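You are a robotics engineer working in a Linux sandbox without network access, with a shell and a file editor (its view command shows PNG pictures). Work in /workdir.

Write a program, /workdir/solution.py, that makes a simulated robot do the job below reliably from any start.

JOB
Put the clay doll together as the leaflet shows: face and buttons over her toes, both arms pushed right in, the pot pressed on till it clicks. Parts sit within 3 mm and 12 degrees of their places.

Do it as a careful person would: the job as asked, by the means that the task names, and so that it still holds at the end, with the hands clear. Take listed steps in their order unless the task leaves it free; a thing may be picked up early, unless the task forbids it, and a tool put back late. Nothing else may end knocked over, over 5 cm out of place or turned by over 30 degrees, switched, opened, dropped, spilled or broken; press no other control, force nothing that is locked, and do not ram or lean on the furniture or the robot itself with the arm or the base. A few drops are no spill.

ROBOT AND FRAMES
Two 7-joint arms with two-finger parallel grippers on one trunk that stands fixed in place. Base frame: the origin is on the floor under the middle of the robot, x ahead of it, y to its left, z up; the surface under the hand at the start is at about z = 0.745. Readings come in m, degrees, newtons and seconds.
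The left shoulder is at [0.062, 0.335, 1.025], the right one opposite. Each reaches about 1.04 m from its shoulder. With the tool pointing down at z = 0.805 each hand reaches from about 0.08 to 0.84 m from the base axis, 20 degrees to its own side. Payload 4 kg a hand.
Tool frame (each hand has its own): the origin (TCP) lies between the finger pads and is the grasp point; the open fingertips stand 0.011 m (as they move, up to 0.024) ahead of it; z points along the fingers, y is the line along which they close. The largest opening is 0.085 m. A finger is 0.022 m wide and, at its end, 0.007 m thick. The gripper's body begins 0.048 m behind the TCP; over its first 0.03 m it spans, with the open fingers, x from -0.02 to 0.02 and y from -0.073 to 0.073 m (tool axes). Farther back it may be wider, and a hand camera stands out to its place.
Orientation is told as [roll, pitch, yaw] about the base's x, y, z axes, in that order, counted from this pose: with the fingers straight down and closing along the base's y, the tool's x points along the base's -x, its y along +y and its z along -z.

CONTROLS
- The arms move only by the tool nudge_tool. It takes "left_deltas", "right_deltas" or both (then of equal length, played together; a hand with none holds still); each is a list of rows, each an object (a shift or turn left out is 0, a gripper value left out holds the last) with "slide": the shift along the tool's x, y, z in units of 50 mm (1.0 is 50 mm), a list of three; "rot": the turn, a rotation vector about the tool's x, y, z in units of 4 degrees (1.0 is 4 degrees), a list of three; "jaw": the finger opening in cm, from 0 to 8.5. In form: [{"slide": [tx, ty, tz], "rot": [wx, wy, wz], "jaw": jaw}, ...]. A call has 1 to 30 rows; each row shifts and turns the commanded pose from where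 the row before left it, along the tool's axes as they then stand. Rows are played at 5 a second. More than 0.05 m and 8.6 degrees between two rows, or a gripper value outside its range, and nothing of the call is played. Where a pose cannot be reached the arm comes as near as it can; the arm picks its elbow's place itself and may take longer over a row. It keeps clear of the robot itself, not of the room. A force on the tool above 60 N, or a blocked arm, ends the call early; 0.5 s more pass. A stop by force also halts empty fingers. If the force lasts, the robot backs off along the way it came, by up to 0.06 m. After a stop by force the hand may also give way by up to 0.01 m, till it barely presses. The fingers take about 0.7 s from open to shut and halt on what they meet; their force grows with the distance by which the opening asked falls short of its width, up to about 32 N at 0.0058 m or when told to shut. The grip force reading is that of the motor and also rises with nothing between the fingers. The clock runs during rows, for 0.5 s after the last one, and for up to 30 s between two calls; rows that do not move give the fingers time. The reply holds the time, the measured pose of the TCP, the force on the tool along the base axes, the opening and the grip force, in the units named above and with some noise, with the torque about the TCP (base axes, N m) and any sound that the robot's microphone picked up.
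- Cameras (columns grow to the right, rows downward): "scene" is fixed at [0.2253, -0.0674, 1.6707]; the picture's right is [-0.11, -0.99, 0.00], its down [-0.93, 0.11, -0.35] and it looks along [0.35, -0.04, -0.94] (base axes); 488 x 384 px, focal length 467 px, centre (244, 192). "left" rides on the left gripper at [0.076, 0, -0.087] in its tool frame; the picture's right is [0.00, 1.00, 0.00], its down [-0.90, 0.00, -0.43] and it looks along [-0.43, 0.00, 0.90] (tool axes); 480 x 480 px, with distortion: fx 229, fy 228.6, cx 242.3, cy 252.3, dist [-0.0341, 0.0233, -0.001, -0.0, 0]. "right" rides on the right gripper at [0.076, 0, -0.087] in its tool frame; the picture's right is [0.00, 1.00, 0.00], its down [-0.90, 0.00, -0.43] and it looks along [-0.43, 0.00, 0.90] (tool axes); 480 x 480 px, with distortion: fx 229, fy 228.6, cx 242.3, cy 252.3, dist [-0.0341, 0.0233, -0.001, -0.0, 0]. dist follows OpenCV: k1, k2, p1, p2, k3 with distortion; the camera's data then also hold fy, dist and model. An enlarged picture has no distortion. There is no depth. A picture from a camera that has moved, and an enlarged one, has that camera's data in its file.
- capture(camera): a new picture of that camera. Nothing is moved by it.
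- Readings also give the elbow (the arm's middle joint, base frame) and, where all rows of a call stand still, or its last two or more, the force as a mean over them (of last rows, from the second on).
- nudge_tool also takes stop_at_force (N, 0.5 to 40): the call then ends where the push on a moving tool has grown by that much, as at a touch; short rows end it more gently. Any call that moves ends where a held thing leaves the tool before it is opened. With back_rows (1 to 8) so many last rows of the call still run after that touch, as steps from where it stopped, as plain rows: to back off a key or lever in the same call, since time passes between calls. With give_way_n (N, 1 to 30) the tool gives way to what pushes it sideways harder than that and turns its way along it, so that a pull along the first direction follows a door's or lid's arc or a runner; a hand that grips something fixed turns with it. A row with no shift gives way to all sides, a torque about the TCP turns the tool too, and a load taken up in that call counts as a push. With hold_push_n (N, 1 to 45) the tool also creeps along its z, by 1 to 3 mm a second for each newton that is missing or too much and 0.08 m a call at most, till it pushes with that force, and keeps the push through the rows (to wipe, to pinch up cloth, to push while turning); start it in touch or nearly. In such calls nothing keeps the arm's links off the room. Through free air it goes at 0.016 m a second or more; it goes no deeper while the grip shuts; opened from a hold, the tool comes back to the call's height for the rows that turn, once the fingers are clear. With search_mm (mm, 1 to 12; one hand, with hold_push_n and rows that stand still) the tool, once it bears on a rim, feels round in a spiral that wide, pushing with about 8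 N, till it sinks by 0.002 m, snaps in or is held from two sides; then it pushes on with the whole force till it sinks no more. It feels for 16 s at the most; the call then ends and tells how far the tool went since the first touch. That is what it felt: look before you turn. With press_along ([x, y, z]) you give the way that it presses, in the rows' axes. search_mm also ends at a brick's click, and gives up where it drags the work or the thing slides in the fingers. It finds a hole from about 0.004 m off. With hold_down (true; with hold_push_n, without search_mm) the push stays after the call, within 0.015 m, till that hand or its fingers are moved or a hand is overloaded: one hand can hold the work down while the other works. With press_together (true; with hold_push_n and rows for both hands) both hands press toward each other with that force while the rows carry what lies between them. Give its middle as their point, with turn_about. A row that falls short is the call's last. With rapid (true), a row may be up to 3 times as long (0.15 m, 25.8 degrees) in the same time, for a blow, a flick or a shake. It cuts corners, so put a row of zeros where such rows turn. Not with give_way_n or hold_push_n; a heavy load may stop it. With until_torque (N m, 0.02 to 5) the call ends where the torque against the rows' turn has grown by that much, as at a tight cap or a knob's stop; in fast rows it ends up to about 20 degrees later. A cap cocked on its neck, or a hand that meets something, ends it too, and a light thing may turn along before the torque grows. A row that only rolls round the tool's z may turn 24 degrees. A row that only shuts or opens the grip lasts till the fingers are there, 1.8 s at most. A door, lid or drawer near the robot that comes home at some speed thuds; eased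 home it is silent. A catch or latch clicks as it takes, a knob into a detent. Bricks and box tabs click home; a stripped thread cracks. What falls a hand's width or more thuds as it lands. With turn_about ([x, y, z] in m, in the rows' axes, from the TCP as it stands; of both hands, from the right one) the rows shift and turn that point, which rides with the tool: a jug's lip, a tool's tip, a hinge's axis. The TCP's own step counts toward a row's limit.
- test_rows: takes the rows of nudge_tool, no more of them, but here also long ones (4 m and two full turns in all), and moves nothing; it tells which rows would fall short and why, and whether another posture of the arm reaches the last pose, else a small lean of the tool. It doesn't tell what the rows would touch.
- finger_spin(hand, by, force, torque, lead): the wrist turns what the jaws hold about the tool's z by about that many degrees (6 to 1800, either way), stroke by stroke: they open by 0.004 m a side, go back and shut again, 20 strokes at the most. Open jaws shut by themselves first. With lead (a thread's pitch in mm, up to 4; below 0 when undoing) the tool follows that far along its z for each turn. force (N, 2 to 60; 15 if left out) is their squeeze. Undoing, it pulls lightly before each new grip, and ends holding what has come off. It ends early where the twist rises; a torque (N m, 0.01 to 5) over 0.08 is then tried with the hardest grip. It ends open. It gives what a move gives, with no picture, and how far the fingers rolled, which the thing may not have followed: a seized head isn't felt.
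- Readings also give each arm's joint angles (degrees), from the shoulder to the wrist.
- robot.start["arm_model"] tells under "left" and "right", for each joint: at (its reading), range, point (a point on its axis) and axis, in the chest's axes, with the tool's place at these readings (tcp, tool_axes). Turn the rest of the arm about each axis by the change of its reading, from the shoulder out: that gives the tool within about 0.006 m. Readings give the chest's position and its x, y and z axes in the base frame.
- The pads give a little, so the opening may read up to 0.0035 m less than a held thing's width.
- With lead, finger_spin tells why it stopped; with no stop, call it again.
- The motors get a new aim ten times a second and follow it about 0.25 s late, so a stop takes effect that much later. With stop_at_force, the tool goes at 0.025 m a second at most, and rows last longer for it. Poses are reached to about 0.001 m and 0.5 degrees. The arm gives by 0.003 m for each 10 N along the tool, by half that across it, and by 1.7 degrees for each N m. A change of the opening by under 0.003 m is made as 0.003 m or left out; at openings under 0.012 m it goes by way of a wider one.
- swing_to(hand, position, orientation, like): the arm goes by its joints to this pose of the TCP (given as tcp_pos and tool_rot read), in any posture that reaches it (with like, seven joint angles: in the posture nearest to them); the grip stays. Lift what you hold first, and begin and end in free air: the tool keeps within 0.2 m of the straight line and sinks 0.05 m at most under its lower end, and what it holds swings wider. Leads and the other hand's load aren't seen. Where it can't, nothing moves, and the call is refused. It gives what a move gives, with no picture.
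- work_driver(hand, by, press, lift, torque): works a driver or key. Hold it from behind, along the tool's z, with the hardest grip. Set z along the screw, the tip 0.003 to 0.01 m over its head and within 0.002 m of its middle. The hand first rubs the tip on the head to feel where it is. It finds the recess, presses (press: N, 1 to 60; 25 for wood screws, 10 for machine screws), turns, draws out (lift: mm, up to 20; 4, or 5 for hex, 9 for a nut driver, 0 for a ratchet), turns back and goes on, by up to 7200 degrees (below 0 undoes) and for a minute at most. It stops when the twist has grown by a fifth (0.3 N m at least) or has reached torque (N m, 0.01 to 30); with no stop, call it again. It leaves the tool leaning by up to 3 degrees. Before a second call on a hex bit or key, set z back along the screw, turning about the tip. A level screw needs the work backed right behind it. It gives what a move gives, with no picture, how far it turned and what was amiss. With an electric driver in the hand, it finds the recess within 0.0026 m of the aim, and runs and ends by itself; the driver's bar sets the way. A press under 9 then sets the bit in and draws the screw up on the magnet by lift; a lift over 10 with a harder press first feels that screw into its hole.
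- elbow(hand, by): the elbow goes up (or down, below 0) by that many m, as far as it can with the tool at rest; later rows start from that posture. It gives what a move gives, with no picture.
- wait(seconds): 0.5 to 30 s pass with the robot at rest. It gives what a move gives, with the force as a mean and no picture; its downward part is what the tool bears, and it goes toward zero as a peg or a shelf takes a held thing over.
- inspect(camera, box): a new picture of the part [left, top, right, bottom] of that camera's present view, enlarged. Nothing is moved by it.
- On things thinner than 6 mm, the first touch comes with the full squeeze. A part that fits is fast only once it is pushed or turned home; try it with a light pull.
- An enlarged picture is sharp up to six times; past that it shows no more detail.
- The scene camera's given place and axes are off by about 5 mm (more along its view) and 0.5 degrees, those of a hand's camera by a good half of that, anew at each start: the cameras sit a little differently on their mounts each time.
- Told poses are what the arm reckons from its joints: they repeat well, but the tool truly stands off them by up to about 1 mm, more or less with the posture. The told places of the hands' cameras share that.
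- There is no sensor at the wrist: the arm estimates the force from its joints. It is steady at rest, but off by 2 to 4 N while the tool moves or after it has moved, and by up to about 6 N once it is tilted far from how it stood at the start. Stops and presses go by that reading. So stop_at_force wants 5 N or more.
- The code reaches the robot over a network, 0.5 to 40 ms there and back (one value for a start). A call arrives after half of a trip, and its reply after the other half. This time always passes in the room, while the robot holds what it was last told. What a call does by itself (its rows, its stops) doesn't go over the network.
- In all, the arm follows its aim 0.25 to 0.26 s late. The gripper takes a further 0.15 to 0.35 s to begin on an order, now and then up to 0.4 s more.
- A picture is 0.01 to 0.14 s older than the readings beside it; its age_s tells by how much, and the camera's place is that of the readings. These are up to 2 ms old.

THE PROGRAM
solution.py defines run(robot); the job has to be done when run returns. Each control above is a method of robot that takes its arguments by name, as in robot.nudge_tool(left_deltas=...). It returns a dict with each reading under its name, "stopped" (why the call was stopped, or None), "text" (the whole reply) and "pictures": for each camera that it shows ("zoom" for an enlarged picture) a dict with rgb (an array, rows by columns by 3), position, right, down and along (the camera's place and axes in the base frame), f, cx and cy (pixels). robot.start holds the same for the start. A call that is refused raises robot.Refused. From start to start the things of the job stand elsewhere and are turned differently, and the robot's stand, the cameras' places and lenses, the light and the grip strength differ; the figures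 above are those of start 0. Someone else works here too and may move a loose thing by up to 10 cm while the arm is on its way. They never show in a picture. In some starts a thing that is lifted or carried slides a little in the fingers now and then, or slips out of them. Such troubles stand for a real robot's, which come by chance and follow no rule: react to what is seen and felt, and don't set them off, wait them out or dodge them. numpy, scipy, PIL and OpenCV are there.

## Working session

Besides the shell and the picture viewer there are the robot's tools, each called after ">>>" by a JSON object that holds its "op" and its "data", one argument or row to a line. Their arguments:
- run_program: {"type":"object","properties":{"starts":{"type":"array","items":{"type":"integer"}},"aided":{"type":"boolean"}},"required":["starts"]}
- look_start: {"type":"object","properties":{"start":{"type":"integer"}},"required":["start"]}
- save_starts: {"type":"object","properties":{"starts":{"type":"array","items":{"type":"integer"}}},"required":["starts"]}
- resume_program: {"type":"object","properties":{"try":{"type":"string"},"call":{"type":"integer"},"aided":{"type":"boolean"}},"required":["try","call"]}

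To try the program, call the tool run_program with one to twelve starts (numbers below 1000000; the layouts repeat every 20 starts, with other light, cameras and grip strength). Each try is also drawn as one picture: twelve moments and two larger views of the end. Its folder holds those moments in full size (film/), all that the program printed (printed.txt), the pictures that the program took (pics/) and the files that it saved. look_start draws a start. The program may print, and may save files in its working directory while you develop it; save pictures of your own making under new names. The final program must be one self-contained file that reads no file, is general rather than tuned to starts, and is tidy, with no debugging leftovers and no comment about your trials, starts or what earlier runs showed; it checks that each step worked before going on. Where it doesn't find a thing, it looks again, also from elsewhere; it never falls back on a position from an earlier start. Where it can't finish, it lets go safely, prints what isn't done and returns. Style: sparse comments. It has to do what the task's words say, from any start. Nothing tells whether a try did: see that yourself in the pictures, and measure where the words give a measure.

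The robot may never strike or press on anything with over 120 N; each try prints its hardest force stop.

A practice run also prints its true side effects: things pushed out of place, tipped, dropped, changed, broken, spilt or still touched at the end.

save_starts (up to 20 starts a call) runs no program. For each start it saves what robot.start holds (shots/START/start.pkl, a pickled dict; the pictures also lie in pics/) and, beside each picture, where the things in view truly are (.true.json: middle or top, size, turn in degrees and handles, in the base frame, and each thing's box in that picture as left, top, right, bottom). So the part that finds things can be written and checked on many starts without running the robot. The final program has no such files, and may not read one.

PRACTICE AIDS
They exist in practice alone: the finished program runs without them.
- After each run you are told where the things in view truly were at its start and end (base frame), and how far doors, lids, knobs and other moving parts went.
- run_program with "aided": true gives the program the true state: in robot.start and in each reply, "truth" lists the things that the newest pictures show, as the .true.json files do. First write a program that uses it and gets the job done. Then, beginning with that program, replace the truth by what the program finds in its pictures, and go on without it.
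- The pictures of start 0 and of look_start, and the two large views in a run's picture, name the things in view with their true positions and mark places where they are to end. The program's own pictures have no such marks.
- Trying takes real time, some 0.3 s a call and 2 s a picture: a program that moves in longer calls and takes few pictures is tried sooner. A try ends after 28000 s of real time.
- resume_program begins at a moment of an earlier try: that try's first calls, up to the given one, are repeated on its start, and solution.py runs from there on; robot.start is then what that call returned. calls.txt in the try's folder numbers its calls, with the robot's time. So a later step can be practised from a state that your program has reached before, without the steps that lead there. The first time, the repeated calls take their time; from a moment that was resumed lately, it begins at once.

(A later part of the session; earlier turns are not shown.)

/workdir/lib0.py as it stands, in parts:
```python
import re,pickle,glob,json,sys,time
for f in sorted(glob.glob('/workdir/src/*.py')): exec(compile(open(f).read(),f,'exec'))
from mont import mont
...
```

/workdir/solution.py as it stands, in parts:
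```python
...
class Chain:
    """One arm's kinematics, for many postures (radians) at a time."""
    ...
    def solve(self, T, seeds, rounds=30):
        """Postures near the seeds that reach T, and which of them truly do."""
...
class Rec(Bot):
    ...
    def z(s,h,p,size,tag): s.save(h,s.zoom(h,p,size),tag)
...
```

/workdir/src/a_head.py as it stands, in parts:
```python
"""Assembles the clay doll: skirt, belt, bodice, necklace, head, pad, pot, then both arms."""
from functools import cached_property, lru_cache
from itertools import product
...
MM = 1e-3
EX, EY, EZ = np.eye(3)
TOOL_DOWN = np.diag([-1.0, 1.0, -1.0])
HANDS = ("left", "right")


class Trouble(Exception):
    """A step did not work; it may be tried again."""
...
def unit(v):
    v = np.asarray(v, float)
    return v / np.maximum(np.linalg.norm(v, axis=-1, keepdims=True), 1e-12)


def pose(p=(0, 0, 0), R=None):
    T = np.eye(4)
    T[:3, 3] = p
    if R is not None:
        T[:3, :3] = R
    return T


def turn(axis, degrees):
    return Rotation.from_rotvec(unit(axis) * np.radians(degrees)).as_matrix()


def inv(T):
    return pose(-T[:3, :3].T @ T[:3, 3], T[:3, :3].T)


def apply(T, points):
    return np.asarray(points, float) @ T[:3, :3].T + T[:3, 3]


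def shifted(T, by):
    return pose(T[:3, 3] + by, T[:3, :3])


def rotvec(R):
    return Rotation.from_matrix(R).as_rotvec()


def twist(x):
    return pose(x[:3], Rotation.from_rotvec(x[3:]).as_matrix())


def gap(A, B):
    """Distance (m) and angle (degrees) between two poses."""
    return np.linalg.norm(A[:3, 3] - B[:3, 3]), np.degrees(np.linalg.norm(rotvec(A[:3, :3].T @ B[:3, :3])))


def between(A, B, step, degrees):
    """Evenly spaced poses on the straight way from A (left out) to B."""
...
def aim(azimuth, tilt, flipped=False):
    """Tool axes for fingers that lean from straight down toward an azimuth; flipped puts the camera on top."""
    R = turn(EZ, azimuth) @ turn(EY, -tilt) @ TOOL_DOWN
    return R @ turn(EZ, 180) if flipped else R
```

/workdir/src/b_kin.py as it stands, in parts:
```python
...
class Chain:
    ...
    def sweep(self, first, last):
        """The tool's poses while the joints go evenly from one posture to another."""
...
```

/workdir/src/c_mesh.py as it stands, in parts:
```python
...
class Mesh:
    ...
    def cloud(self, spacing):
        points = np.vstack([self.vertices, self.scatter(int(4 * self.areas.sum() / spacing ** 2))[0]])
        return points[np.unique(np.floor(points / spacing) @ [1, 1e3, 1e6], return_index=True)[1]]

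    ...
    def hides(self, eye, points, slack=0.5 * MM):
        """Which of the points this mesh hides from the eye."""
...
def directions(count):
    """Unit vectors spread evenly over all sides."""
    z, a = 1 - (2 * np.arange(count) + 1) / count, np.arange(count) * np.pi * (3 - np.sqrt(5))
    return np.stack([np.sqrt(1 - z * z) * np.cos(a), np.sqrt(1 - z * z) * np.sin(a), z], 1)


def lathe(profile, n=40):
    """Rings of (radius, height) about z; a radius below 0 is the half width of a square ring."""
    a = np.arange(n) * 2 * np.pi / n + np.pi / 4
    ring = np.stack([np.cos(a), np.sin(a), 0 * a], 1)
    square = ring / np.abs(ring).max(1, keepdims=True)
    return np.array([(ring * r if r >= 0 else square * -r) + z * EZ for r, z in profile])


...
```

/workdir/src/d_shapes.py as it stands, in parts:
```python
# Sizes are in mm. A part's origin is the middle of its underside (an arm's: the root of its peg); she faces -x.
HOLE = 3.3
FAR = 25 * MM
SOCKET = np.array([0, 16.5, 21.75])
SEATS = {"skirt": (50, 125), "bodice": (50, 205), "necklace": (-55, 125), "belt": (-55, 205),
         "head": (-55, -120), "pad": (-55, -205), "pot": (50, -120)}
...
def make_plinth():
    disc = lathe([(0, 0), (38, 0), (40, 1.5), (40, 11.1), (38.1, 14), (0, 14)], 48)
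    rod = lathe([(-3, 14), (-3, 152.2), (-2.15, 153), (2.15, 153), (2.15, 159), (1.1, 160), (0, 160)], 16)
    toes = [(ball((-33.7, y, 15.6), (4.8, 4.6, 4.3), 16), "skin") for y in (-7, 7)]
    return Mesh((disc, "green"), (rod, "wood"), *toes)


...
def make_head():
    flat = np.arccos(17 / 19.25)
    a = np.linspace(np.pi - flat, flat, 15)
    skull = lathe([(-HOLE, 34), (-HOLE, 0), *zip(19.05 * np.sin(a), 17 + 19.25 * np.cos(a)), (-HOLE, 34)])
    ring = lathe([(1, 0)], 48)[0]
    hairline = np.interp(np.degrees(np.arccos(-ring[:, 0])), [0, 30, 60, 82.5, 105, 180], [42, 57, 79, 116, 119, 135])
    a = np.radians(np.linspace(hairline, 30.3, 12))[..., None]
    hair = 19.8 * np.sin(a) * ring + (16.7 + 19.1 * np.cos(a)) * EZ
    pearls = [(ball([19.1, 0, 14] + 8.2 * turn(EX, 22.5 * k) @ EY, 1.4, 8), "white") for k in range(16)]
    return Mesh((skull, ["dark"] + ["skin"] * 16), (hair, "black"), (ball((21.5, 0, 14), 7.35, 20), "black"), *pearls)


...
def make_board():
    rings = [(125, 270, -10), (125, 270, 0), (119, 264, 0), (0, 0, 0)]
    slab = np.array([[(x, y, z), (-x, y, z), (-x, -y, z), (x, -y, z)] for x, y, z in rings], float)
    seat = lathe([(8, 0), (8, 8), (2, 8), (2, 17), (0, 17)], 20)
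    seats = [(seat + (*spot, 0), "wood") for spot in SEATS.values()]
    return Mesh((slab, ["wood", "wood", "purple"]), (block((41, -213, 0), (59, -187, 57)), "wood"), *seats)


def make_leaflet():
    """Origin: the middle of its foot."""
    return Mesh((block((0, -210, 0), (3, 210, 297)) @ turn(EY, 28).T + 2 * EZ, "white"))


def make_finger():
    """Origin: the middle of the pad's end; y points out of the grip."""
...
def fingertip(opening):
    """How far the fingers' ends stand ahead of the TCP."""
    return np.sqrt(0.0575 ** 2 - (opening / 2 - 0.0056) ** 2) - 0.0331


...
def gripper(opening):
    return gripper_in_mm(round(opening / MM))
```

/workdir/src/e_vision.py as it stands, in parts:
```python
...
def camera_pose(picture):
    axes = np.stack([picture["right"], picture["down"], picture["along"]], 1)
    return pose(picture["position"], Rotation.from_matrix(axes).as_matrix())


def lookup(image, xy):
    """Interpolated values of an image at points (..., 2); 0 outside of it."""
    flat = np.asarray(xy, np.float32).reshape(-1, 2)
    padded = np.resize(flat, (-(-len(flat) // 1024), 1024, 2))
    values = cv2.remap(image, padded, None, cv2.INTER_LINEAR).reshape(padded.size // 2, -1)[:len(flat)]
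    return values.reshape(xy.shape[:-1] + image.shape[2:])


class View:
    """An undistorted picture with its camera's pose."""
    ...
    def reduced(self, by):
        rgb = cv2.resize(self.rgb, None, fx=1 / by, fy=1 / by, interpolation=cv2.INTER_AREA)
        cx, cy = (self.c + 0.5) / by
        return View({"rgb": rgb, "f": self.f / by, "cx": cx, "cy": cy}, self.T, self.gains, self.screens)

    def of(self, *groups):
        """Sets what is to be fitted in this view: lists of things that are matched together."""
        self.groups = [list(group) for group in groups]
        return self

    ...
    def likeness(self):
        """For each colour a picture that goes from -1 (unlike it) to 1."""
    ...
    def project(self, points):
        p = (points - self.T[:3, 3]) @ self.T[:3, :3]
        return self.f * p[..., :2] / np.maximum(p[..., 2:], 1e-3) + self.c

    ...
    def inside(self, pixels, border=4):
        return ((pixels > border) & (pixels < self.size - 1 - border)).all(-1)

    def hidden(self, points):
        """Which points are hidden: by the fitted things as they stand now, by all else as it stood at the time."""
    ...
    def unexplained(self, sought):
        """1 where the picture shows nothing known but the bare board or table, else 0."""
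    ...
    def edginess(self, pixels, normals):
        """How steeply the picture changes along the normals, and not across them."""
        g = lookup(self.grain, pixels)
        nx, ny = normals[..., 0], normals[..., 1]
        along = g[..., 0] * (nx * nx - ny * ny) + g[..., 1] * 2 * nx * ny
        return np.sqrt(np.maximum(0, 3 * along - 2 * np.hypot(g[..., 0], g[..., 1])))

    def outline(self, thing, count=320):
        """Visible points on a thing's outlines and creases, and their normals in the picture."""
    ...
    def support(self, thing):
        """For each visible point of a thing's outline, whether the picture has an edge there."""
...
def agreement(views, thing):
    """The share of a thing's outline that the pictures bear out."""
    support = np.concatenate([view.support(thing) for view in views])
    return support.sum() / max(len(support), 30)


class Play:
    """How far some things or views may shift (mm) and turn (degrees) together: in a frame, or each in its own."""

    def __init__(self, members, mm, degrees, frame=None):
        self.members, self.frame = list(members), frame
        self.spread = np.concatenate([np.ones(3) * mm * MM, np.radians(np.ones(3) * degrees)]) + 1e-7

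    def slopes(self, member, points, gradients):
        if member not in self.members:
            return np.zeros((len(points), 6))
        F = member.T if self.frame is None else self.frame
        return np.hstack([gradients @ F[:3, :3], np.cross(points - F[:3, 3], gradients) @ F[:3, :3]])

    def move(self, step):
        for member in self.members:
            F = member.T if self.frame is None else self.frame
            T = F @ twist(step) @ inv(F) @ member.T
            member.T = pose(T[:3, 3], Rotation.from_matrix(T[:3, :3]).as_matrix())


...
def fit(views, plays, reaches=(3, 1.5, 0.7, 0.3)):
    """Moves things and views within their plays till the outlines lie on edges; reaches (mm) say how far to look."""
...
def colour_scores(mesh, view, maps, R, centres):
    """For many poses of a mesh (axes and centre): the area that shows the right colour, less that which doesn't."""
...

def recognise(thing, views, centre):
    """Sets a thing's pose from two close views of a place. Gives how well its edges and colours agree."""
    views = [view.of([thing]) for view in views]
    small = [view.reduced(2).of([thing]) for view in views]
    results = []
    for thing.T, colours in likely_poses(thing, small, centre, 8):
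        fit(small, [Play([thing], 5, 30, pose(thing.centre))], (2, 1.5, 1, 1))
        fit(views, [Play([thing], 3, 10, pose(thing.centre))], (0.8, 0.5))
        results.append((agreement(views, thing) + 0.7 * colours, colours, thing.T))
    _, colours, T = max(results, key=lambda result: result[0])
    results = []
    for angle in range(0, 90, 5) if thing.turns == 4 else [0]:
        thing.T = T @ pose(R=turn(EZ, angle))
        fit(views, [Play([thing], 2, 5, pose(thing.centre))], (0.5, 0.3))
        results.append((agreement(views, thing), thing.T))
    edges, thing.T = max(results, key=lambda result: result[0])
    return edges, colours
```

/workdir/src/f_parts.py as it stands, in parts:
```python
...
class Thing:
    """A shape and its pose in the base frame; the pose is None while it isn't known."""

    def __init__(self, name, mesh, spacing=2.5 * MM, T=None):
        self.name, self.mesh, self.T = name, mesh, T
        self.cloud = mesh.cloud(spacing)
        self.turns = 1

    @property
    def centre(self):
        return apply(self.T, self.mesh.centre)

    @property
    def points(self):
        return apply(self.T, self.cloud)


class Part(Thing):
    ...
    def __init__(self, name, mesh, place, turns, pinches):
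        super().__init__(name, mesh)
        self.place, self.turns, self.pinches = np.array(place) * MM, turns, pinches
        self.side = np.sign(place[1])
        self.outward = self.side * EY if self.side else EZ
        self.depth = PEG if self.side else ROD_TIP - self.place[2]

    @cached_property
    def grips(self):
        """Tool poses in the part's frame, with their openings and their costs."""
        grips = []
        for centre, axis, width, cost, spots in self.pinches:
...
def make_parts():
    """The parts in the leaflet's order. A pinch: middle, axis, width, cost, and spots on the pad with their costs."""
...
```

View /tmp/a.png

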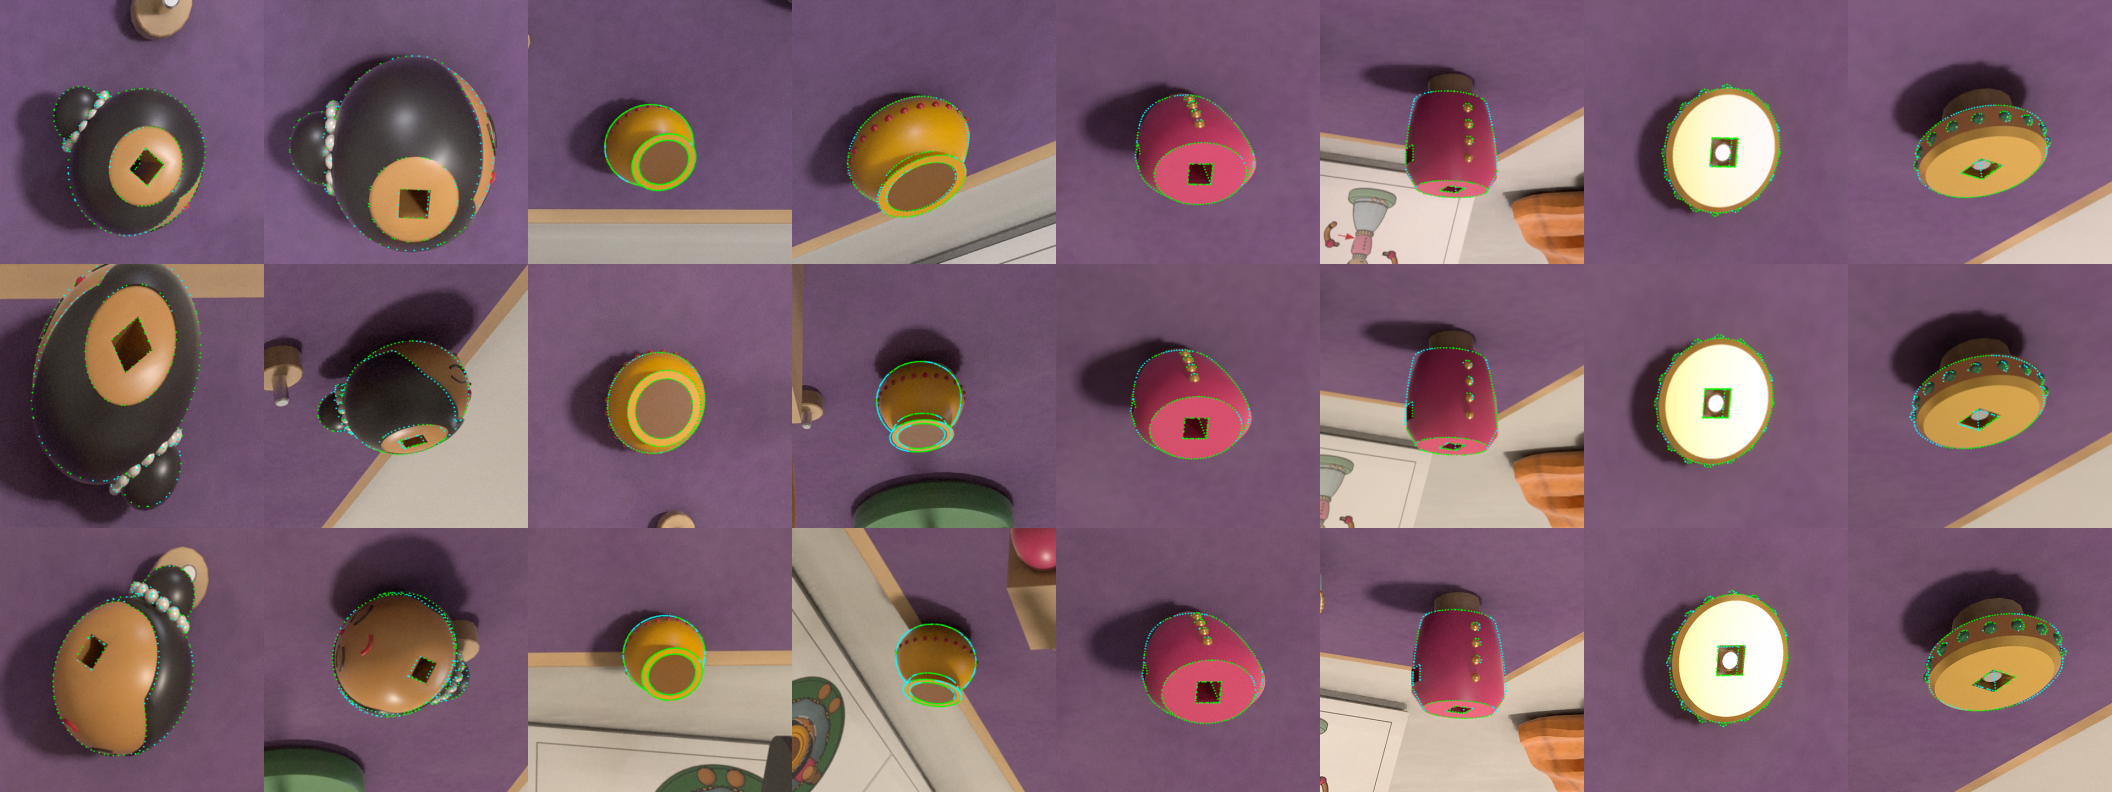

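```bash
cd /workdir && python3 - <<'E'
s=open('src/d_shapes.py').read()
s=s.replace('''*zip(19.05 * np.sin(a), 17 + 19.25 * np.cos(a)), (-HOLE, 34)])''','''*zip(girth, 17 + 19.25 * np.cos(a)), (-HOLE, 34)])''')
s=s.replace('''    skull = lathe(''','''    girth = 19.05 * np.sin(a) - 0.6 * (a < 0.9)
    skull = lathe(''')
open('src/d_shapes.py','w').write(s)
s=open('src/e_vision.py').read()
s=s.replace('''    _, colours, T = max(results, key=lambda result: result[0])
    results = []
''','''    _, colours, thing.T = max(results, key=lambda result: result[0])
    fit(views, [Play([thing], 3, 10, pose(thing.centre)), Play(views[1:], 0.5, 0)], (1.5, 0.5, 0.3))
    T, results = thing.T, []
''')
s+='''

def table_grid(spacing):
    return np.stack(np.meshgrid(np.arange(0.12, 1, spacing), np.arange(-0.7, 0.7, spacing), [0], indexing="ij"), -1)[:, :, 0]


def sightings(thing, views, level):
    """Places where a patch of the thing's size shows its colours, the likeliest first."""
    mesh, spacing = thing.mesh, 2.5 * MM
    _, colours, _, shown = mesh.looks
    shares = np.bincount(colours, shown.sum(0), len(COLOURS)) / shown.sum()
    radius = np.sqrt(shown.sum(1).mean() / np.pi) / spacing
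    grid = table_grid(spacing) + (level + min(np.ptp(mesh.vertices, axis=0).min() / 2, 15 * MM)) * EZ
    sums = 0
    for view in views:
        like = view.likeness[shares > 0.15].max(0).clip(0, 1)
        busy = (np.linalg.norm(view.grain, axis=2) > 0.1).astype(np.float32)
        layers = np.dstack([like, busy, np.ones_like(like)]) * view.unexplained(thing)[..., None]
        sums += lookup(layers, view.project(grid))

    def mean(layer, width):
        blurred = cv2.GaussianBlur(sums, (0, 0), width * radius)
        return blurred[..., layer] / (blurred[..., 2] + 0.15)

    score = (mean(0, 0.5) - 1.4 * mean(0, 2)) * np.minimum(1, 8 * mean(1, 0.8))
    places = []
    while len(places) < 3 and score.max() > 0.03:
        places.append(grid.reshape(-1, 3)[score.argmax()])
        score[np.linalg.norm(grid - places[-1], axis=2) < mesh.radius + 15 * MM] = 0
    return places
'''
open('src/e_vision.py','w').write(s)
E
cat > src/g_robot.py <<'E'

# ---------------------------------------------------------------- the robot

class Arm:
    """One arm with its camera. Rows count from the commanded pose, so that is kept in aim."""

    def __init__(self, cell, name):
        start = cell.robot.start
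        self.cell, self.name = cell, name
        self.chain = Chain(start["arm_model"][name], pose(start["chest position"], np.array(start["chest axes"]).T))
        self.side = self.chain.side
        self.rest = pose((0.45, 0.27 * self.side, 1.04), aim(-75 * self.side, 20, True))
        self.aim = self.tool
        self.lens = start["pictures"][name]
        self.mount = inv(self.tool) @ camera_pose(self.lens)
        self.trim, self.gains = np.eye(4), 1
        self.load = self.grip = None

    def reading(self, key):
        return np.array(self.cell.readings[f"{self.name}_{key}"], float)

    @property
    def tool(self):
        R = Rotation.from_euler("xyz", self.reading("tool_rot"), degrees=True).as_matrix()
        return pose(self.reading("tcp_pos"), R @ TOOL_DOWN)

    @property
    def joints(self):
        return np.radians(self.reading("joint angles"))

    @property
    def opening(self):
        return float(self.reading("opening"))

    @property
    def force(self):
        return self.reading("wrist_force")

    def rows(self, poses):
        steps = [inv(A) @ B for A, B in zip([self.aim, *poses], poses)]
        return [{"slide": (D[:3, 3] / 0.05).tolist(), "rot": (np.degrees(rotvec(D[:3, :3])) / 4).tolist()} for D in steps]

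    def play(self, poses, jaw=None):
        for first in range(0, len(poses), 30):
            batch = poses[first:first + 30]
            rows = self.rows(batch)
            if jaw is not None:
                rows[0]["jaw"] = float(np.clip(100 * jaw, 0, 8.5))
            reply = self.cell.call("nudge_tool", **{f"{self.name}_deltas": rows})
            self.check(reply, batch[-1])

    def check(self, reply, goal):
        fault = reply["stopped"] or next((key for key in reply if "out of reach" in key), None)
        self.aim = self.tool if fault else goal
        if self.load and (self.opening < 3 * MM or "left the tool" in (fault or "")):
            fault = f"the {self.load.name} slipped out of the fingers"
            self.load.lost, self.load = True, None
        if fault:
            raise Trouble(fault)

    def move(self, T, step=0.02, pause=0):
        self.play(between(self.aim, T, step, 6) + [T] * pause)

    def settle(self, T, within=0.2 * MM, tries=6):
        """Corrects the aim till the tool reads as T."""
        for _ in range(tries):
            distance, angle = gap(self.tool, T)
            if distance < within and angle < 0.25:
                break
            miss = inv(self.tool) @ T
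            self.play([self.aim @ twist(0.7 * np.concatenate([miss[:3, 3], rotvec(miss[:3, :3])]))] * 2)

    def swing(self, T):
        like = self.chain.postures(T[None])[0][0]
        angles = Rotation.from_matrix(T[:3, :3] @ TOOL_DOWN).as_euler("xyz", degrees=True)
        reply = self.cell.call("swing_to", hand=self.name, position=T[:3, 3].tolist(), orientation=angles.tolist(),
                               like=np.degrees(like).tolist())
        self.check(reply, T)

    def open(self, opening):
        self.load = None
        self.play([self.aim] * 3, opening)

    def shut(self):
        self.play([self.aim] * 4, 0)

    def hold(self, part):
        self.load, self.grip = part, inv(part.T) @ self.tool

    def look(self, points=None, margin=6 * MM):
        """The whole picture, or the part of it that shows the points, enlarged."""
        if points is None:
            picture = self.cell.call("capture", camera=self.name)["pictures"][self.name]
            self.gains = white_balance(picture, self.gains)
        else:
            p = apply(inv(self.tool @ self.mount @ self.trim), points)
            scale = self.lens["f"] / np.maximum(p[:, 2:], 0.02)
            pixels = p[:, :2] * scale + [self.lens["cx"], self.lens["cy"]]
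            low, high = (pixels - margin * scale).min(0), (pixels + margin * scale).max(0)
            size = len(self.lens["rgb"])
            half = int(np.clip((high - low).max() / 2, size / 12, size / 2))
            x, y = np.clip((low + high) / 2, half, size - half).astype(int).tolist()
            box = [x - half, y - half, x + half, y + half]
            picture = self.cell.call("inspect", camera=self.name, box=box)["pictures"]["zoom"]
        return View(picture, camera_pose(picture) @ self.trim, self.gains, self.cell.screens())


def white_balance(picture, otherwise):
    """Gains that give the board's felt its own colour."""
    rgb = cv2.blur(np.asarray(picture["rgb"], np.float32), (5, 5))[::3, ::3].reshape(-1, 3)
    r, g, b = rgb.T
    felt = rgb[(r > 1.15 * g) & (b > 1.2 * g) & (r < 1.4 * b) & (g > 20)]
    return PURPLE / np.percentile(felt, 65, axis=0) if len(felt) > 200 else otherwise


class Obstacles:
    """Points that a hand has to keep clear of, over the board and the table."""

    def __init__(self, board, clouds):
        self.to_board, self.points = inv(board.T), np.vstack(clouds)

    @cached_property
    def tree(self):
        return cKDTree(self.points)

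    def heights(self, points, tcp):
        """How high the points are over what lies under them. Far from the board and the fingers that may be clutter."""
        p = apply(self.to_board, points)
        off = (np.abs(p[:, :2]) - BOARD[:2]).max(1)
        cluttered = (off > 0.1) & (np.linalg.norm(points - tcp, axis=1) > 0.14)
        return p[:, 2] + BOARD[2] * (off > 3 * MM) - 0.11 * cluttered

    def room(self, T, opening, load=None):
        """The room that a hand at T has to spare; load holds points, in the tool's frame, of what it carries."""
        hand = gripper(opening)
        corners = hand.mesh.vertices
        room = (self.heights(apply(T, corners), T[:3, 3]) - 0.3 * MM + 0.05 * np.minimum(corners[:, 2], 0)).min()
        if room > -3 * MM:
            room = min(room, hand.room(apply(inv(T), self.points)))
        if load is not None:
            points = apply(T, load)
            room = min(room, self.tree.query(points, distance_upper_bound=FAR)[0].min() - MM,
                       self.heights(points, T[:3, 3]).min())
        return room


class Cell:
    """The robot, what is known of the things around it, and ways to move among them."""

    def __init__(self, robot):
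        self.robot, self.readings, self.sounds = robot, dict(robot.start), []
        self.arms = [Arm(self, name) for name in HANDS]
        self.board, self.plinth = Thing("board", make_board()), Thing("plinth", make_plinth())
        self.board.cloud = self.board.cloud[self.board.cloud[:, 2] > MM]
        self.leaflet = Thing("leaflet", make_leaflet(), 10 * MM)
        self.parts = make_parts()

    def call(self, control, **arguments):
        reply = getattr(self.robot, control)(**arguments)
        self.readings.update(reply)
        self.sounds.append(str(reply.get("heard", "")))
        for arm in self.arms:
            if arm.load:
                arm.load.T = arm.tool @ inv(arm.grip)
        return reply

    def other(self, arm):
        return self.arms[arm is self.arms[0]]

    def known(self):
        return [thing for thing in (self.board, self.leaflet, self.plinth, *self.parts) if not thing.lost]

    def screens(self):
        return [(thing, thing.T) for thing in self.known()] + [(gripper(arm.opening), arm.tool) for arm in self.arms]

    def obstacles(self, without=(), hand=None, more=()):
        clouds = [thing.points for thing in self.known() if thing not in without]
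        if hand:
            clouds.append(apply(hand.tool, gripper(hand.opening).cloud))
        return Obstacles(self.board, [*clouds, *more])

    def routes(self, arm, goal):
        """Ways to a pose as lists of legs: the direct one first, then higher and higher ones."""
        start = arm.aim
        distance, angle = gap(start, goal)
        if distance < 0.1 and angle < 25:
            yield [between(start, goal, 0.015, 5)]
        lowest = min(start[2, 3], goal[2, 3])
        for detour, rise in product(([], [arm.rest]), (0, 0.04, 0.08, 0.13, 0.18, 0.24, 0.3)):
            first, last = (shifted(T, max(0, lowest + rise - T[2, 3]) * EZ) for T in (start, goal))
            stops = [first, *detour, last]
            here, reached = arm.chain.solve(first[None], [arm.joints])
            postures, strains = arm.chain.postures(np.array(stops[1:]))
            if reached[0] and np.isfinite(strains).all():
                sweeps = [arm.chain.sweep(a, b) + [T] for a, b, T in zip([*here, *postures], postures, stops[1:])]
                up, down = (between(A, B, 0.02, 5) for A, B in ((start, first), (last, goal)))
                yield [up] * (gap(start, first)[0] > 0) + sweeps + [down] * (gap(last, goal)[0] > 0)

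    def travel(self, arm, goal):
        """Takes the hand to a pose through free air, and lets it come to rest."""
        distance, angle = gap(arm.aim, arm.tool)
        if distance > 3 * MM or angle > 1:
            arm.aim = arm.tool
        obstacles = self.obstacles([arm.load], self.other(arm))
        load = apply(inv(arm.grip), arm.load.cloud[::4]) if arm.load else None
        ends = [(T[:3, 3], obstacles.room(T, arm.opening, load)) for T in (arm.aim, goal)]

        def clear(T):
            wanted = min(18 * MM, *(min(room, 0.5 * room) + 0.1 * np.linalg.norm(T[:3, 3] - p) for p, room in ends))
            return obstacles.room(T, arm.opening, load) >= wanted

        for legs in self.routes(arm, goal):
            if all(clear(T) for leg in legs for T in leg):
                for leg in legs[:-1] + [legs[-1] + [goal] * 2]:
                    arm.play(leg)
                return
        raise Trouble(f"the {arm.name} hand has no free way")

    def park(self, *arms):
        for arm in arms:
            if gap(arm.aim, arm.rest)[0] > 5 * MM:
                self.travel(arm, arm.rest)
            if np.abs(arm.joints - arm.chain.postures(arm.rest[None])[0]).max() > 0.5:
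                arm.swing(arm.rest)

    def take_view(self, arm, points, dislike, keep_off=(), distance=0.19):
        """Brings a hand's camera to where it sees the points; dislike gives the cost of each line of sight.

        keep_off lists poses that the other hand is about to take."""
        other, target = self.other(arm), points.mean(0)
        axes = np.array([aim(*angles) for angles in product(range(0, 360, 15), range(5, 80, 10), (True, False))])
        sights = unit([(x, y, 1) for x in (-0.45, 0, 0.45) for y in (-0.6, -0.3, 0)])
        cameras = np.array([arm.mount[:3, 3] + d * arm.mount[:3, :3] @ sight
                            for d in (distance, 1.25 * distance, 1.6 * distance) for sight in sights])
        rays = np.einsum("nij,mj->nmi", axes, cameras - arm.mount[:3, 3])
        cost = dislike(unit(rays)) + 2 * np.linalg.norm(rays, axis=2) / distance + np.tile(4 * (1 - sights[:, 2]), 3)
        cost += 2 * np.maximum(0, arm.side * axes[:, 1, 2:])
        obstacles = self.obstacles([arm.load], other, [apply(T, gripper(other.opening).cloud) for T in keep_off])
        screens = [(gripper(other.opening), T) for T in keep_off[:1]] + [(self.leaflet, self.leaflet.T)]
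        order = np.argsort(cost.ravel())
        for first in range(0, 3000, 600):
            n, m = np.unravel_index(order[first:first + 600], cost.shape)
            poses = np.array([pose(target - R @ camera, R) for R, camera in zip(axes[n], cameras[m])])
            total = cost[n, m] + arm.chain.postures(poses)[1]
            for T in poses[np.argsort(total)[:np.isfinite(total).sum()]]:
                eye = apply(T, arm.mount[:3, 3])
                if obstacles.room(T, arm.opening) > 15 * MM and not any(
                        thing.mesh.hides(apply(inv(F), eye), apply(inv(F), points)).mean() > 0.4 for thing, F in screens):
                    return self.travel(arm, T)
        raise Trouble("there is no place to look from")
E
cat > src/h_find.py <<'E'

# ---------------------------------------------------------------- finding things

def from_above(rays):
    return 6 * (1 + rays[..., 2])


class Lookout(Cell):
    """Finds the board, the leaflet and the parts."""

    def calibrate(self, arm):
        """Finds how the camera sits on its mount, from the fingers at three openings."""
        views, finger = [], make_finger()
        for opening in (0.016, 0.045, 0.085):
            arm.open(opening)
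            end = pose((0, arm.opening / 2, fingertip(arm.opening)))
            pads = [Thing("pad", finger, T=arm.tool @ pose(R=turn(EZ, a)) @ end) for a in (0, 180)]
            views.append(arm.look(np.vstack([pad.points for pad in pads])).of(pads))
            views[-1].screens = []
        told = views[0].T
        fit(views, [Play(views, (2.5, 2.5, 4), 0.02)], (6, 4, 2))
        for view in views:
            view.of(*zip(view.groups[0]))
        fit(views, [Play(views, (2.5, 2.5, 4), 0.02)], (2, 1, 0.5, 0.3))
        arm.trim = inv(told) @ views[0].T
        return views

    def overview(self):
        scene = self.call("capture", camera="scene")["pictures"]["scene"]
        views = [arm.look() for arm in self.arms]
        return [*views, View(scene, camera_pose(scene), white_balance(scene, 1), self.screens())]

    def find_board(self, views):
        grid = table_grid(3 * MM) + (TABLE + BOARD[2]) * EZ
        felt = np.max([lookup(view.likeness[0], view.project(grid)) for view in views], 0) > 0.3
        felt = cv2.morphologyEx(felt.astype(np.uint8), cv2.MORPH_OPEN, np.ones((5, 5)))
        count, labels, stats, _ = cv2.connectedComponentsWithStats(felt)
        if count < 2:
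            return False
        patch = grid[labels == 1 + stats[1:, cv2.CC_STAT_AREA].argmax()]
        middle, sides, angle = cv2.minAreaRect((patch[:, :2] / MM).astype(np.float32))
        if np.abs(np.sort(sides) * MM - 2 * BOARD[:2]).max() > 0.04:
            return False

        def colours_at_seats(T):
            return sum(colour_scores(part.mesh, view, view.likeness, T[None, :3, :3],
                                     apply(T @ part.home, part.mesh.centre)[None])[0]
                       for part in self.parts for view in views)

        angle += 90 * (sides[0] > sides[1])
        place = (*np.multiply(middle, MM), TABLE + BOARD[2])
        self.board.T = max((pose(place, turn(EZ, angle + a)) for a in (0, 180)), key=colours_at_seats)
        self.board.lost = False
        return True

    def find_leaflet(self, views):
        """It stands somewhere behind the board; its outline is tried at each place there."""
        results = []
        for angle in range(-24, 25, 3):
            self.leaflet.T = pose((self.board.T[0, 3] + 0.2, self.board.T[1, 3], TABLE), turn(EZ, angle))
            shifts = np.array(list(product(np.arange(-0.09, 0.1, 0.003), np.arange(-0.15, 0.15, 0.004), [0])))
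            score = np.zeros(len(shifts))
            for view in views:
                points, normals = view.reduced(2).of([self.leaflet]).outline(self.leaflet, 60)
                if len(points):
                    small = view.reduced(2)
                    edges = small.edginess(small.project(points + shifts[:, None]), normals)
                    score += (edges / (edges + 0.1)).sum(1)
            results.append((score.max(), shifted(self.leaflet.T, shifts[score.argmax()])))
        self.leaflet.T, self.leaflet.lost = max(results, key=lambda result: result[0])[1], False

    def survey(self):
        for arm in self.arms:
            arm.move(pose((arm.aim[0, 3], arm.rest[1, 3], 1.1), arm.aim[:3, :3]))
        for arm in self.arms:
            arm.swing(arm.rest)
        fingers = {arm: self.calibrate(arm) for arm in self.arms}
        for offset in ((0, 0, 0), (0, 0, 0.1), (0.1, 0.1, 0.1), (0.1, -0.1, 0.1)):
            for arm in self.arms:
                arm.move(shifted(arm.rest, offset), pause=2)
            views = self.overview()
            if self.find_board(views):
                break
        else:
            raise Trouble("the board is nowhere to be seen")
        fit([view.of([self.board]) for view in views[:2]], [Play([self.board], (10, 10, 1), (0, 0, 3))], (12, 6, 3))
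        self.find_leaflet(views)
        self.plinth.T, self.plinth.lost = self.board.T, False
        for part in self.parts:
            part.T, part.lost = self.board.T @ part.home, False
        self.inspect_kit(fingers)
        for thing in (self.plinth, *self.parts):
            if thing.lost:
                self.find(thing)

    def inspect_kit(self, fingers):
        """Looks at each half of the board from two sides: for what is at its seat, and to trim the cameras."""
        seen = {arm: [] for arm in self.arms}
        for arm in self.arms:
            mine = [part for part in self.parts if (part.T[1, 3] - self.board.T[1, 3]) * arm.side > 0]
            middles = np.array([thing.centre for thing in (self.plinth, self.plinth, *mine)])
            for dislike in (from_above, lambda rays: 8 * (1 - rays @ unit([0.6, -0.6 * arm.side, -0.7]))):
                self.take_view(arm, middles, dislike, distance=0.27)
                seen[arm].append(arm.look().of([self.board]))
                seen[arm] += [arm.look(thing.points, 12 * MM).of([thing]) for thing in (self.plinth, *mine)]
            self.park(arm)
        views, kit = sum(seen.values(), []), [self.plinth, *self.parts]
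        for thing in kit:
            own = [view for view in views if view.groups == [[thing]]]
            fit(own, [Play([thing], (3, 3, 1.5), (0.3, 0.3, 4))], (4, 2, 0.7))
            trial = [copy(view) for view in own]
            fit(trial, [Play([view], 1.5, 0) for view in trial], (2.5, 0.5))
            thing.lost = not present(trial, thing)
        views = [view for view in views if not view.groups[0][0].lost]
        told = {arm: fingers[arm][0].T @ inv(arm.trim) for arm in self.arms}
        plays = [Play([thing], (2, 2, 0.1), (0.1, 0.1, 3)) for thing in kit if not thing.lost]
        plays.append(Play([self.board, *kit], (3, 3, 2), (0, 0, 1), self.board.T))
        plays += [Play(seen[arm] + fingers[arm], 2, 0.3) for arm in self.arms]
        plays += [Play(half, 0.5, 0.05) for arm in self.arms for half in np.array_split(seen[arm], 2)]
        fit(views + sum(fingers.values(), []), plays, (2.5, 1, 0.5, 0.3))
        for arm in self.arms:
            arm.trim = inv(told[arm]) @ fingers[arm][0].T

    def examine(self, thing, place):
        """Looks closely at a place from two sides, and sets the thing's pose if it is there."""
        arm = max((arm for arm in self.arms if not arm.load), key=lambda arm: arm.side * place[1])
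        around = place + (thing.mesh.radius + 8 * MM) * directions(20)
        self.park(self.other(arm))
        self.take_view(arm, around, from_above, distance=0.22)
        first = arm.look(around)
        sight = unit(place - first.T[:3, 3])
        self.take_view(arm, around, lambda rays: 40 * (rays @ sight - 0.75) ** 2 + self.in_the_way(place, rays), distance=0.22)
        views = [first, arm.look(around)]
        recognise(thing, views, place)
        thing.lost = not (present(views, thing) and -4 * MM < thing.points[:, 2].min() - TABLE < 0.04)

    def in_the_way(self, place, rays):
        """A cost for lines of sight to a place that pass through known things."""
        points = self.obstacles().points[::10] - place
        points = unit(points[np.linalg.norm(points, axis=1) > 0.03])
        return 10 * np.maximum(0, 0.3 - cKDTree(points).query(-rays)[0])

    def find(self, thing):
        """Looks for a thing all over the table, from one side after another."""
        thing.lost = True
        for x, y in ((0, 0), (0.05, 0.12), (0.05, -0.12), (-0.2, 0.15), (-0.2, -0.15)):
            self.park(*self.arms)
            if y:
                self.take_view(self.arms[y < 0], self.board.T[None, :3, 3] + (x, y, 0), from_above, distance=0.33)
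            for place in sightings(thing, self.overview(), TABLE + BOARD[2] / 2):
                with suppress(Trouble):
                    self.examine(thing, place)
                if not thing.lost:
                    return
        raise Trouble(f"the {thing.name} is nowhere to be seen")
E
python3 - <<'E'
import os
os.chdir('/workdir')
def sub(f,a,b):
    s=open(f).read();assert a in s,(f,a);open(f,'w').write(s.replace(a,b,1))
sub('src/a_head.py','from functools','from contextlib import suppress\nfrom copy import copy\nfrom functools')
sub('src/a_head.py','HANDS = ("left", "right")','HANDS = ("left", "right")\nTABLE = 0.745')
sub('src/d_shapes.py','HOLE = 3.3\n','HOLE = 3.3\nBOARD = np.array([125, 270, 10]) * MM\n')
sub('src/f_parts.py','''; the pose is None while it isn't known."""''','''; the pose doesn't count while the thing is lost."""''')
sub('src/f_parts.py','self.turns = 1\n','self.turns, self.lost = 1, T is None\n')
sub('src/f_parts.py','''self.place[2]
''','''self.place[2]
        if self.side:
            self.home = pose(np.array([50, -200 + 13 * self.side, 47.8]) * MM, turn(EX, -1.9 * self.side))
        else:
            self.home = pose(np.array([*SEATS[name], 8]) * MM)
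''')
sub('src/e_vision.py','''class Play:''','''def colouring(views, thing):
    """The share of a thing's visible surface that has its colour in the pictures."""
    points, colours, _, _ = thing.mesh.looks
    points, right = apply(thing.T, points + thing.mesh.centre), []
    for view in views:
        pixels = view.project(points)
        seen = view.inside(pixels) & ~view.hidden(points)
        column, row = np.rint(pixels[seen]).astype(int).T
        right.extend(view.likeness[colours[seen], row, column] > -0.5)
    return np.sum(right) / max(len(right), 10)


def present(views, thing):
    edges = agreement(views, thing)
    return edges > 0.35 and edges + 0.5 * colouring(views, thing) > 0.65


class Play:''')
sub('src/e_vision.py',''' Gives how well its edges and colours agree."""''','"""')
sub('src/e_vision.py','''0.7 * colours, colours, thing.T))
    _, colours, thing.T = max(results, key=lambda result: result[0])''','''0.7 * colours, thing.T))
    thing.T = best_of(results)''')
sub('src/e_vision.py','''    edges, thing.T = max(results, key=lambda result: result[0])
    return edges, colours''','''    thing.T = best_of(results)''')
sub('src/e_vision.py','''def recognise''','''def best_of(results):
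    return max(results, key=lambda result: result[0])[1]


def recognise''')
sub('src/h_find.py','max(results, key=lambda result: result[0])[1]','best_of(results)')
E
cat > ed.py <<'E'
def sub(f,a,b):
    f='/workdir/'+f;s=open(f).read();assert s.count(a)==1,(f,a,s.count(a));open(f,'w').write(s.replace(a,b))
def cut(f,a,b,new):
    f='/workdir/'+f;s=open(f).read();i=s.index(a);j=s.index(b,i) if b else len(s);open(f,'w').write(s[:i]+new+s[j:])
E
cat > dbg.py <<'E'

# ---- development only
import time,pickle,traceback,sys
np.set_printoptions(precision=2,suppress=True,linewidth=200)
D=dict(cell=None,n=0,calls=0,verbose=0,pics=1,truth={})
def log(*a): print(f"[{D['calls']} {D['cell'].readings['time']:.0f}s]",*a,flush=True)
def ypr(T): return Rotation.from_matrix(T[:3,:3]).as_euler('xyz',degrees=True)
def draw(v):
    im=(255*(v.rgb[...,::-1]/255.)**.75).astype(np.uint8).copy()
    for g in v.groups:
      for t in g:
        for p,o in zip(v.project(v.outline(t)[0]),v.support(t)): cv2.circle(im,tuple(np.rint(p*8).astype(int)),6,(0,255,0) if o else (255,255,0),-1,cv2.LINE_AA,3)
    return im
def shot(views,tag):
    if not D['pics']: return
    ims=[cv2.resize(draw(v),(480,480)) for v in views];cols=min(len(ims),6);ims+=[ims[0]*0]*(-len(ims)%cols)
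    cv2.imwrite(f"d{D['calls']:04d}_{D['n']:03d}_{tag.replace(' ','_')}.jpg",np.vstack([np.hstack(ims[k:k+cols]) for k in range(0,len(ims),cols)]));D['n']+=1
def tru(t):
    for n,x in D['truth'].items():
        if n.endswith(t.name): return f"TRUE d{(t.centre-x['centre'])*1000} yaw {x['yaw']+90} tilt {x['tilt']}"
    return ''
def desc(t): return f"{t.name} {t.T[:3,3]*1000} {ypr(t.T)} {tru(t)}"
def wrap(owner,name,after=None,before=None):
    f=owner[name] if isinstance(owner,dict) else getattr(owner,name)
    def g(*a,**k):
        if before: before(*a,**k)
        try: r=f(*a,**k)
        except Trouble as e:
            if not hasattr(e,'told'): e.told=1;log('TROUBLE in',name,':',e)
            raise
        if after: after(r,*a,**k)
        return r
    if isinstance(owner,dict): owner[name]=g
    else: setattr(owner,name,g)
wrap(Cell,'__init__',lambda r,s,*a:D.update(cell=s))
def _call(r,s,c,**k):
    D['calls']+=1
    for t in r.get('truth') or []: D['truth'][t['name']]=t
    ex={k:v for k,v in r.items() if k=='heard' or 'reach' in k or k=='stopped' and v}
    if ex: log('  !',c,ex)
wrap(Cell,'call',_call)
def _play(r,a,poses,jaw=None):
    if D['verbose'] or np.abs(a.force).max()>9: log('   ',a.name[0],sys._getframe(2).f_code.co_name,len(poses),a.tool[:3,3]*1000,'off',(a.tool[:3,3]-a.aim[:3,3])*1000,f'{gap(a.tool,a.aim)[1]:.1f}','F',a.force,'w',a.opening)
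wrap(Arm,'play',_play)
def _travel(r,s,a,goal):
    q=a.chain.postures(goal[None]);z=goal[:3,2]
    if D['verbose']>=0: log('  travel',a.name,goal[:3,3]*1000,f'az {np.degrees(np.arctan2(z[1],z[0])):.0f} tilt {np.degrees(np.arccos(-z[2])):.0f} cam {goal[2,0]:.1f}',np.degrees(a.joints).round(),np.degrees(q[0][0]-a.joints).round(),q[1])
wrap(Cell,'travel',_travel)
wrap(Cell,'take_view')
def _present(r,views,t):
    log('present' if r else 'ABSENT',f'{agreement(views,t):.2f} {colouring(views,t):.2f}',desc(t));shot(views,t.name)
wrap(globals(),'present',_present)
wrap(globals(),'sightings',lambda r,t,views,l:(log('sightings',t.name,np.array(r)*1000),shot(views,'over')))
wrap(Lookout,'calibrate',lambda r,s,a:(log('trim',a.name,a.trim[:3,3]*1000,ypr(a.trim),[round(agreement([v],g[0]),2) for v in r for g in v.groups]),shot(r,'fingers')))
wrap(Lookout,'inspect_kit',lambda r,s,f:[log('trim',a.name,a.trim[:3,3]*1000,ypr(a.trim)) for a in s.arms]+[log(desc(t)) for t in s.known()])
wrap(Lookout,'find_leaflet',lambda r,s,views:(log(desc(s.board),desc(s.leaflet)),shot([v.of([s.leaflet],[s.board]) for v in views],'leaflet')))
E
cat > build.sh <<'E'
#!/bin/bash
# build.sh [extra files]: solution.py = src/*.py + extras (none = final)
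cd /workdir; cat src/*.py "$@" > solution.py; python3 -m py_compile solution.py; wc -l solution.py
E
chmod +x build.sh; cat > exp.py <<'E'
def run(robot):
    c=Lookout(robot);c.survey()
E
./build.sh dbg.py exp.py
```

```text
1295 solution.py
```

>>> {"op": "run_program", "data": {
  "starts": [7],
  "aided": true
}}

```text
start 7: the program crashed; ended at 25 s after 21 calls; force stops 0; side effects: none; picture: runs/011_start7/film.png
truly, at the start (base frame, m): doll skirt middle [0.528, 0.04, 0.788], turned -90.0 degrees; doll belt middle [0.423, 0.12, 0.767], turned -90.0 degrees; doll bodice middle [0.528, 0.12, 0.779], turned -90.0 degrees; doll necklace middle [0.423, 0.04, 0.766], turned -90.0 degrees; doll head middle [0.619, -0.228, 0.762], turned -156.0 degrees; head pad middle [0.423, -0.29, 0.766], turned -90.0 degrees; raised arm middle [0.528, -0.264, 0.83], turned -90.0 degrees; lowered arm middle [0.52, -0.303, 0.789], turned -90.0 degrees; doll pot middle [0.638, -0.13, 0.759], turned -94.0 degrees; orange t-shirt middle [0.621, 0.355, 0.777], its own corners (two of the hem, then the upper outer ends) [[0.542, 0.35, 0.746], [0.614, 0.358, 0.746], [0.67, 0.256, 0.746], [0.566, 0.432, 0.746]], the middle of its top edge [0.705, 0.332, 0.75], 20% lying open; doll plinth middle [0.478, -0.085, 0.835], turned -90.0 degrees; doll board middle [0.478, -0.085, 0.778], turned -90.0 degrees; doll leaflet middle [0.746, -0.087, 0.878], turned -90.0 degrees
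truly, at the end (base frame, m): doll skirt middle [0.528, 0.04, 0.788], turned -90.0 degrees; doll belt middle [0.423, 0.12, 0.767], turned -90.0 degrees; doll bodice middle [0.528, 0.12, 0.779], turned -90.0 degrees; doll necklace middle [0.423, 0.04, 0.766], turned -90.0 degrees; doll head middle [0.619, -0.228, 0.762], turned -156.0 degrees; head pad middle [0.423, -0.29, 0.766], turned -90.0 degrees; raised arm middle [0.528, -0.264, 0.83], turned -90.0 degrees; lowered arm middle [0.52, -0.303, 0.789], turned -90.0 degrees; doll pot middle [0.638, -0.13, 0.759], turned -94.0 degrees; orange t-shirt middle [0.621, 0.355, 0.777], its own corners (two of the hem, then the upper outer ends) [[0.542, 0.35, 0.746], [0.614, 0.358, 0.746], [0.67, 0.256, 0.746], [0.566, 0.432, 0.746]], the middle of its top edge [0.705, 0.332, 0.75], 20% lying open; doll plinth middle [0.478, -0.085, 0.835], turned -90.0 degrees; doll board middle [0.478, -0.085, 0.778], turned -90.0 degrees; doll leaflet middle [0.746, -0.087, 0.878], turned -90.0 degrees
[10 17s] trim left [ 1.7  -2.37  3.72] [-0.03 -0.02  0.02] [np.float64(0.84), np.float64(0.72), np.float64(0.85), np.float64(0.85), np.float64(0.88), np.float64(0.89)]
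[16 23s] trim right [1.16 0.69 2.27] [-0.02 -0.02  0.01] [np.float64(0.78), np.float64(0.8), np.float64(0.79), np.float64(0.83), np.float64(0.86), np.float64(0.83)]
[21 25s] board [478.98 -86.62 754.36] [-0.   -0.    0.22] TRUE d[ 0.98 -1.62 -0.14] yaw 0.0 tilt 0 leaflet [651.98 -84.62 745.  ] [0. 0. 0.] TRUE d[-22.98   2.38  -0.59] yaw 0.0 tilt 0
Traceback (most recent call last):
  File "solution.py", line 1295, in run
    c=Lookout(robot);c.survey()
                     ~~~~~~~~^^
  File "solution.py", line 1173, in survey
    self.inspect_kit(fingers)
    ~~~~~~~~~~~~~~~~^^^^^^^^^
  File "solution.py", line 1264, in g
    try: r=f(*a,**k)
           ~^^^^^^^^
  File "solution.py", line 1185, in inspect_kit
    self.take_view(arm, middles, dislike, distance=0.27)
    ~~~~~~~~~~~~~~^^^^^^^^^^^^^^^^^^^^^^^^^^^^^^^^^^^^^^
  File "solution.py", line 1264, in g
    try: r=f(*a,**k)
           ~^^^^^^^^
  File "solution.py", line 1081, in take_view
    return self.travel(arm, T)
           ~~~~~~~~~~~^^^^^^^^
  File "solution.py", line 1264, in g
    try: r=f(*a,**k)
           ~^^^^^^^^
  File "solution.py", line 1044, in travel
    for legs in self.routes(arm, goal):
                ~~~~~~~~~~~^^^^^^^^^^^
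  File "solution.py", line 1029, in routes
    yield [up] * (gap(start, first)[0] > 0) + sweeps + [down] * (gap(last, goal)[0] > 0)
          ~~~~~^~~~~~~~~~~~~~~~~~~~~~~~~~~~
TypeError: can't multiply sequence by non-int of type 'numpy.bool'
```

```bash
cd /workdir && ./py - <<'E'
from ed import *
sub('src/g_robot.py','''                up, down = (between(A, B, 0.02, 5) for A, B in ((start, first), (last, goal)))
                yield [up] * (gap(start, first)[0] > 0) + sweeps + [down] * (gap(last, goal)[0] > 0)''','''                up, down = ([between(A, B, 0.02, 5)] if gap(A, B)[0] else [] for A, B in ((start, first), (last, goal)))
                yield up + sweeps + down''')
sub('dbg.py','[round(agreement([v],g[0]),2) for v in r for g in v.groups]','np.array([agreement([v],g[0]) for v in r for g in v.groups])')
E
wc -l src/*; ./build.sh dbg.py exp.py
```

```text
   81 src/a_head.py
   75 src/b_kin.py
  127 src/c_mesh.py
  145 src/d_shapes.py
  321 src/e_vision.py
   83 src/f_parts.py
  250 src/g_robot.py
  155 src/h_find.py
 1237 total
1295 solution.py
```

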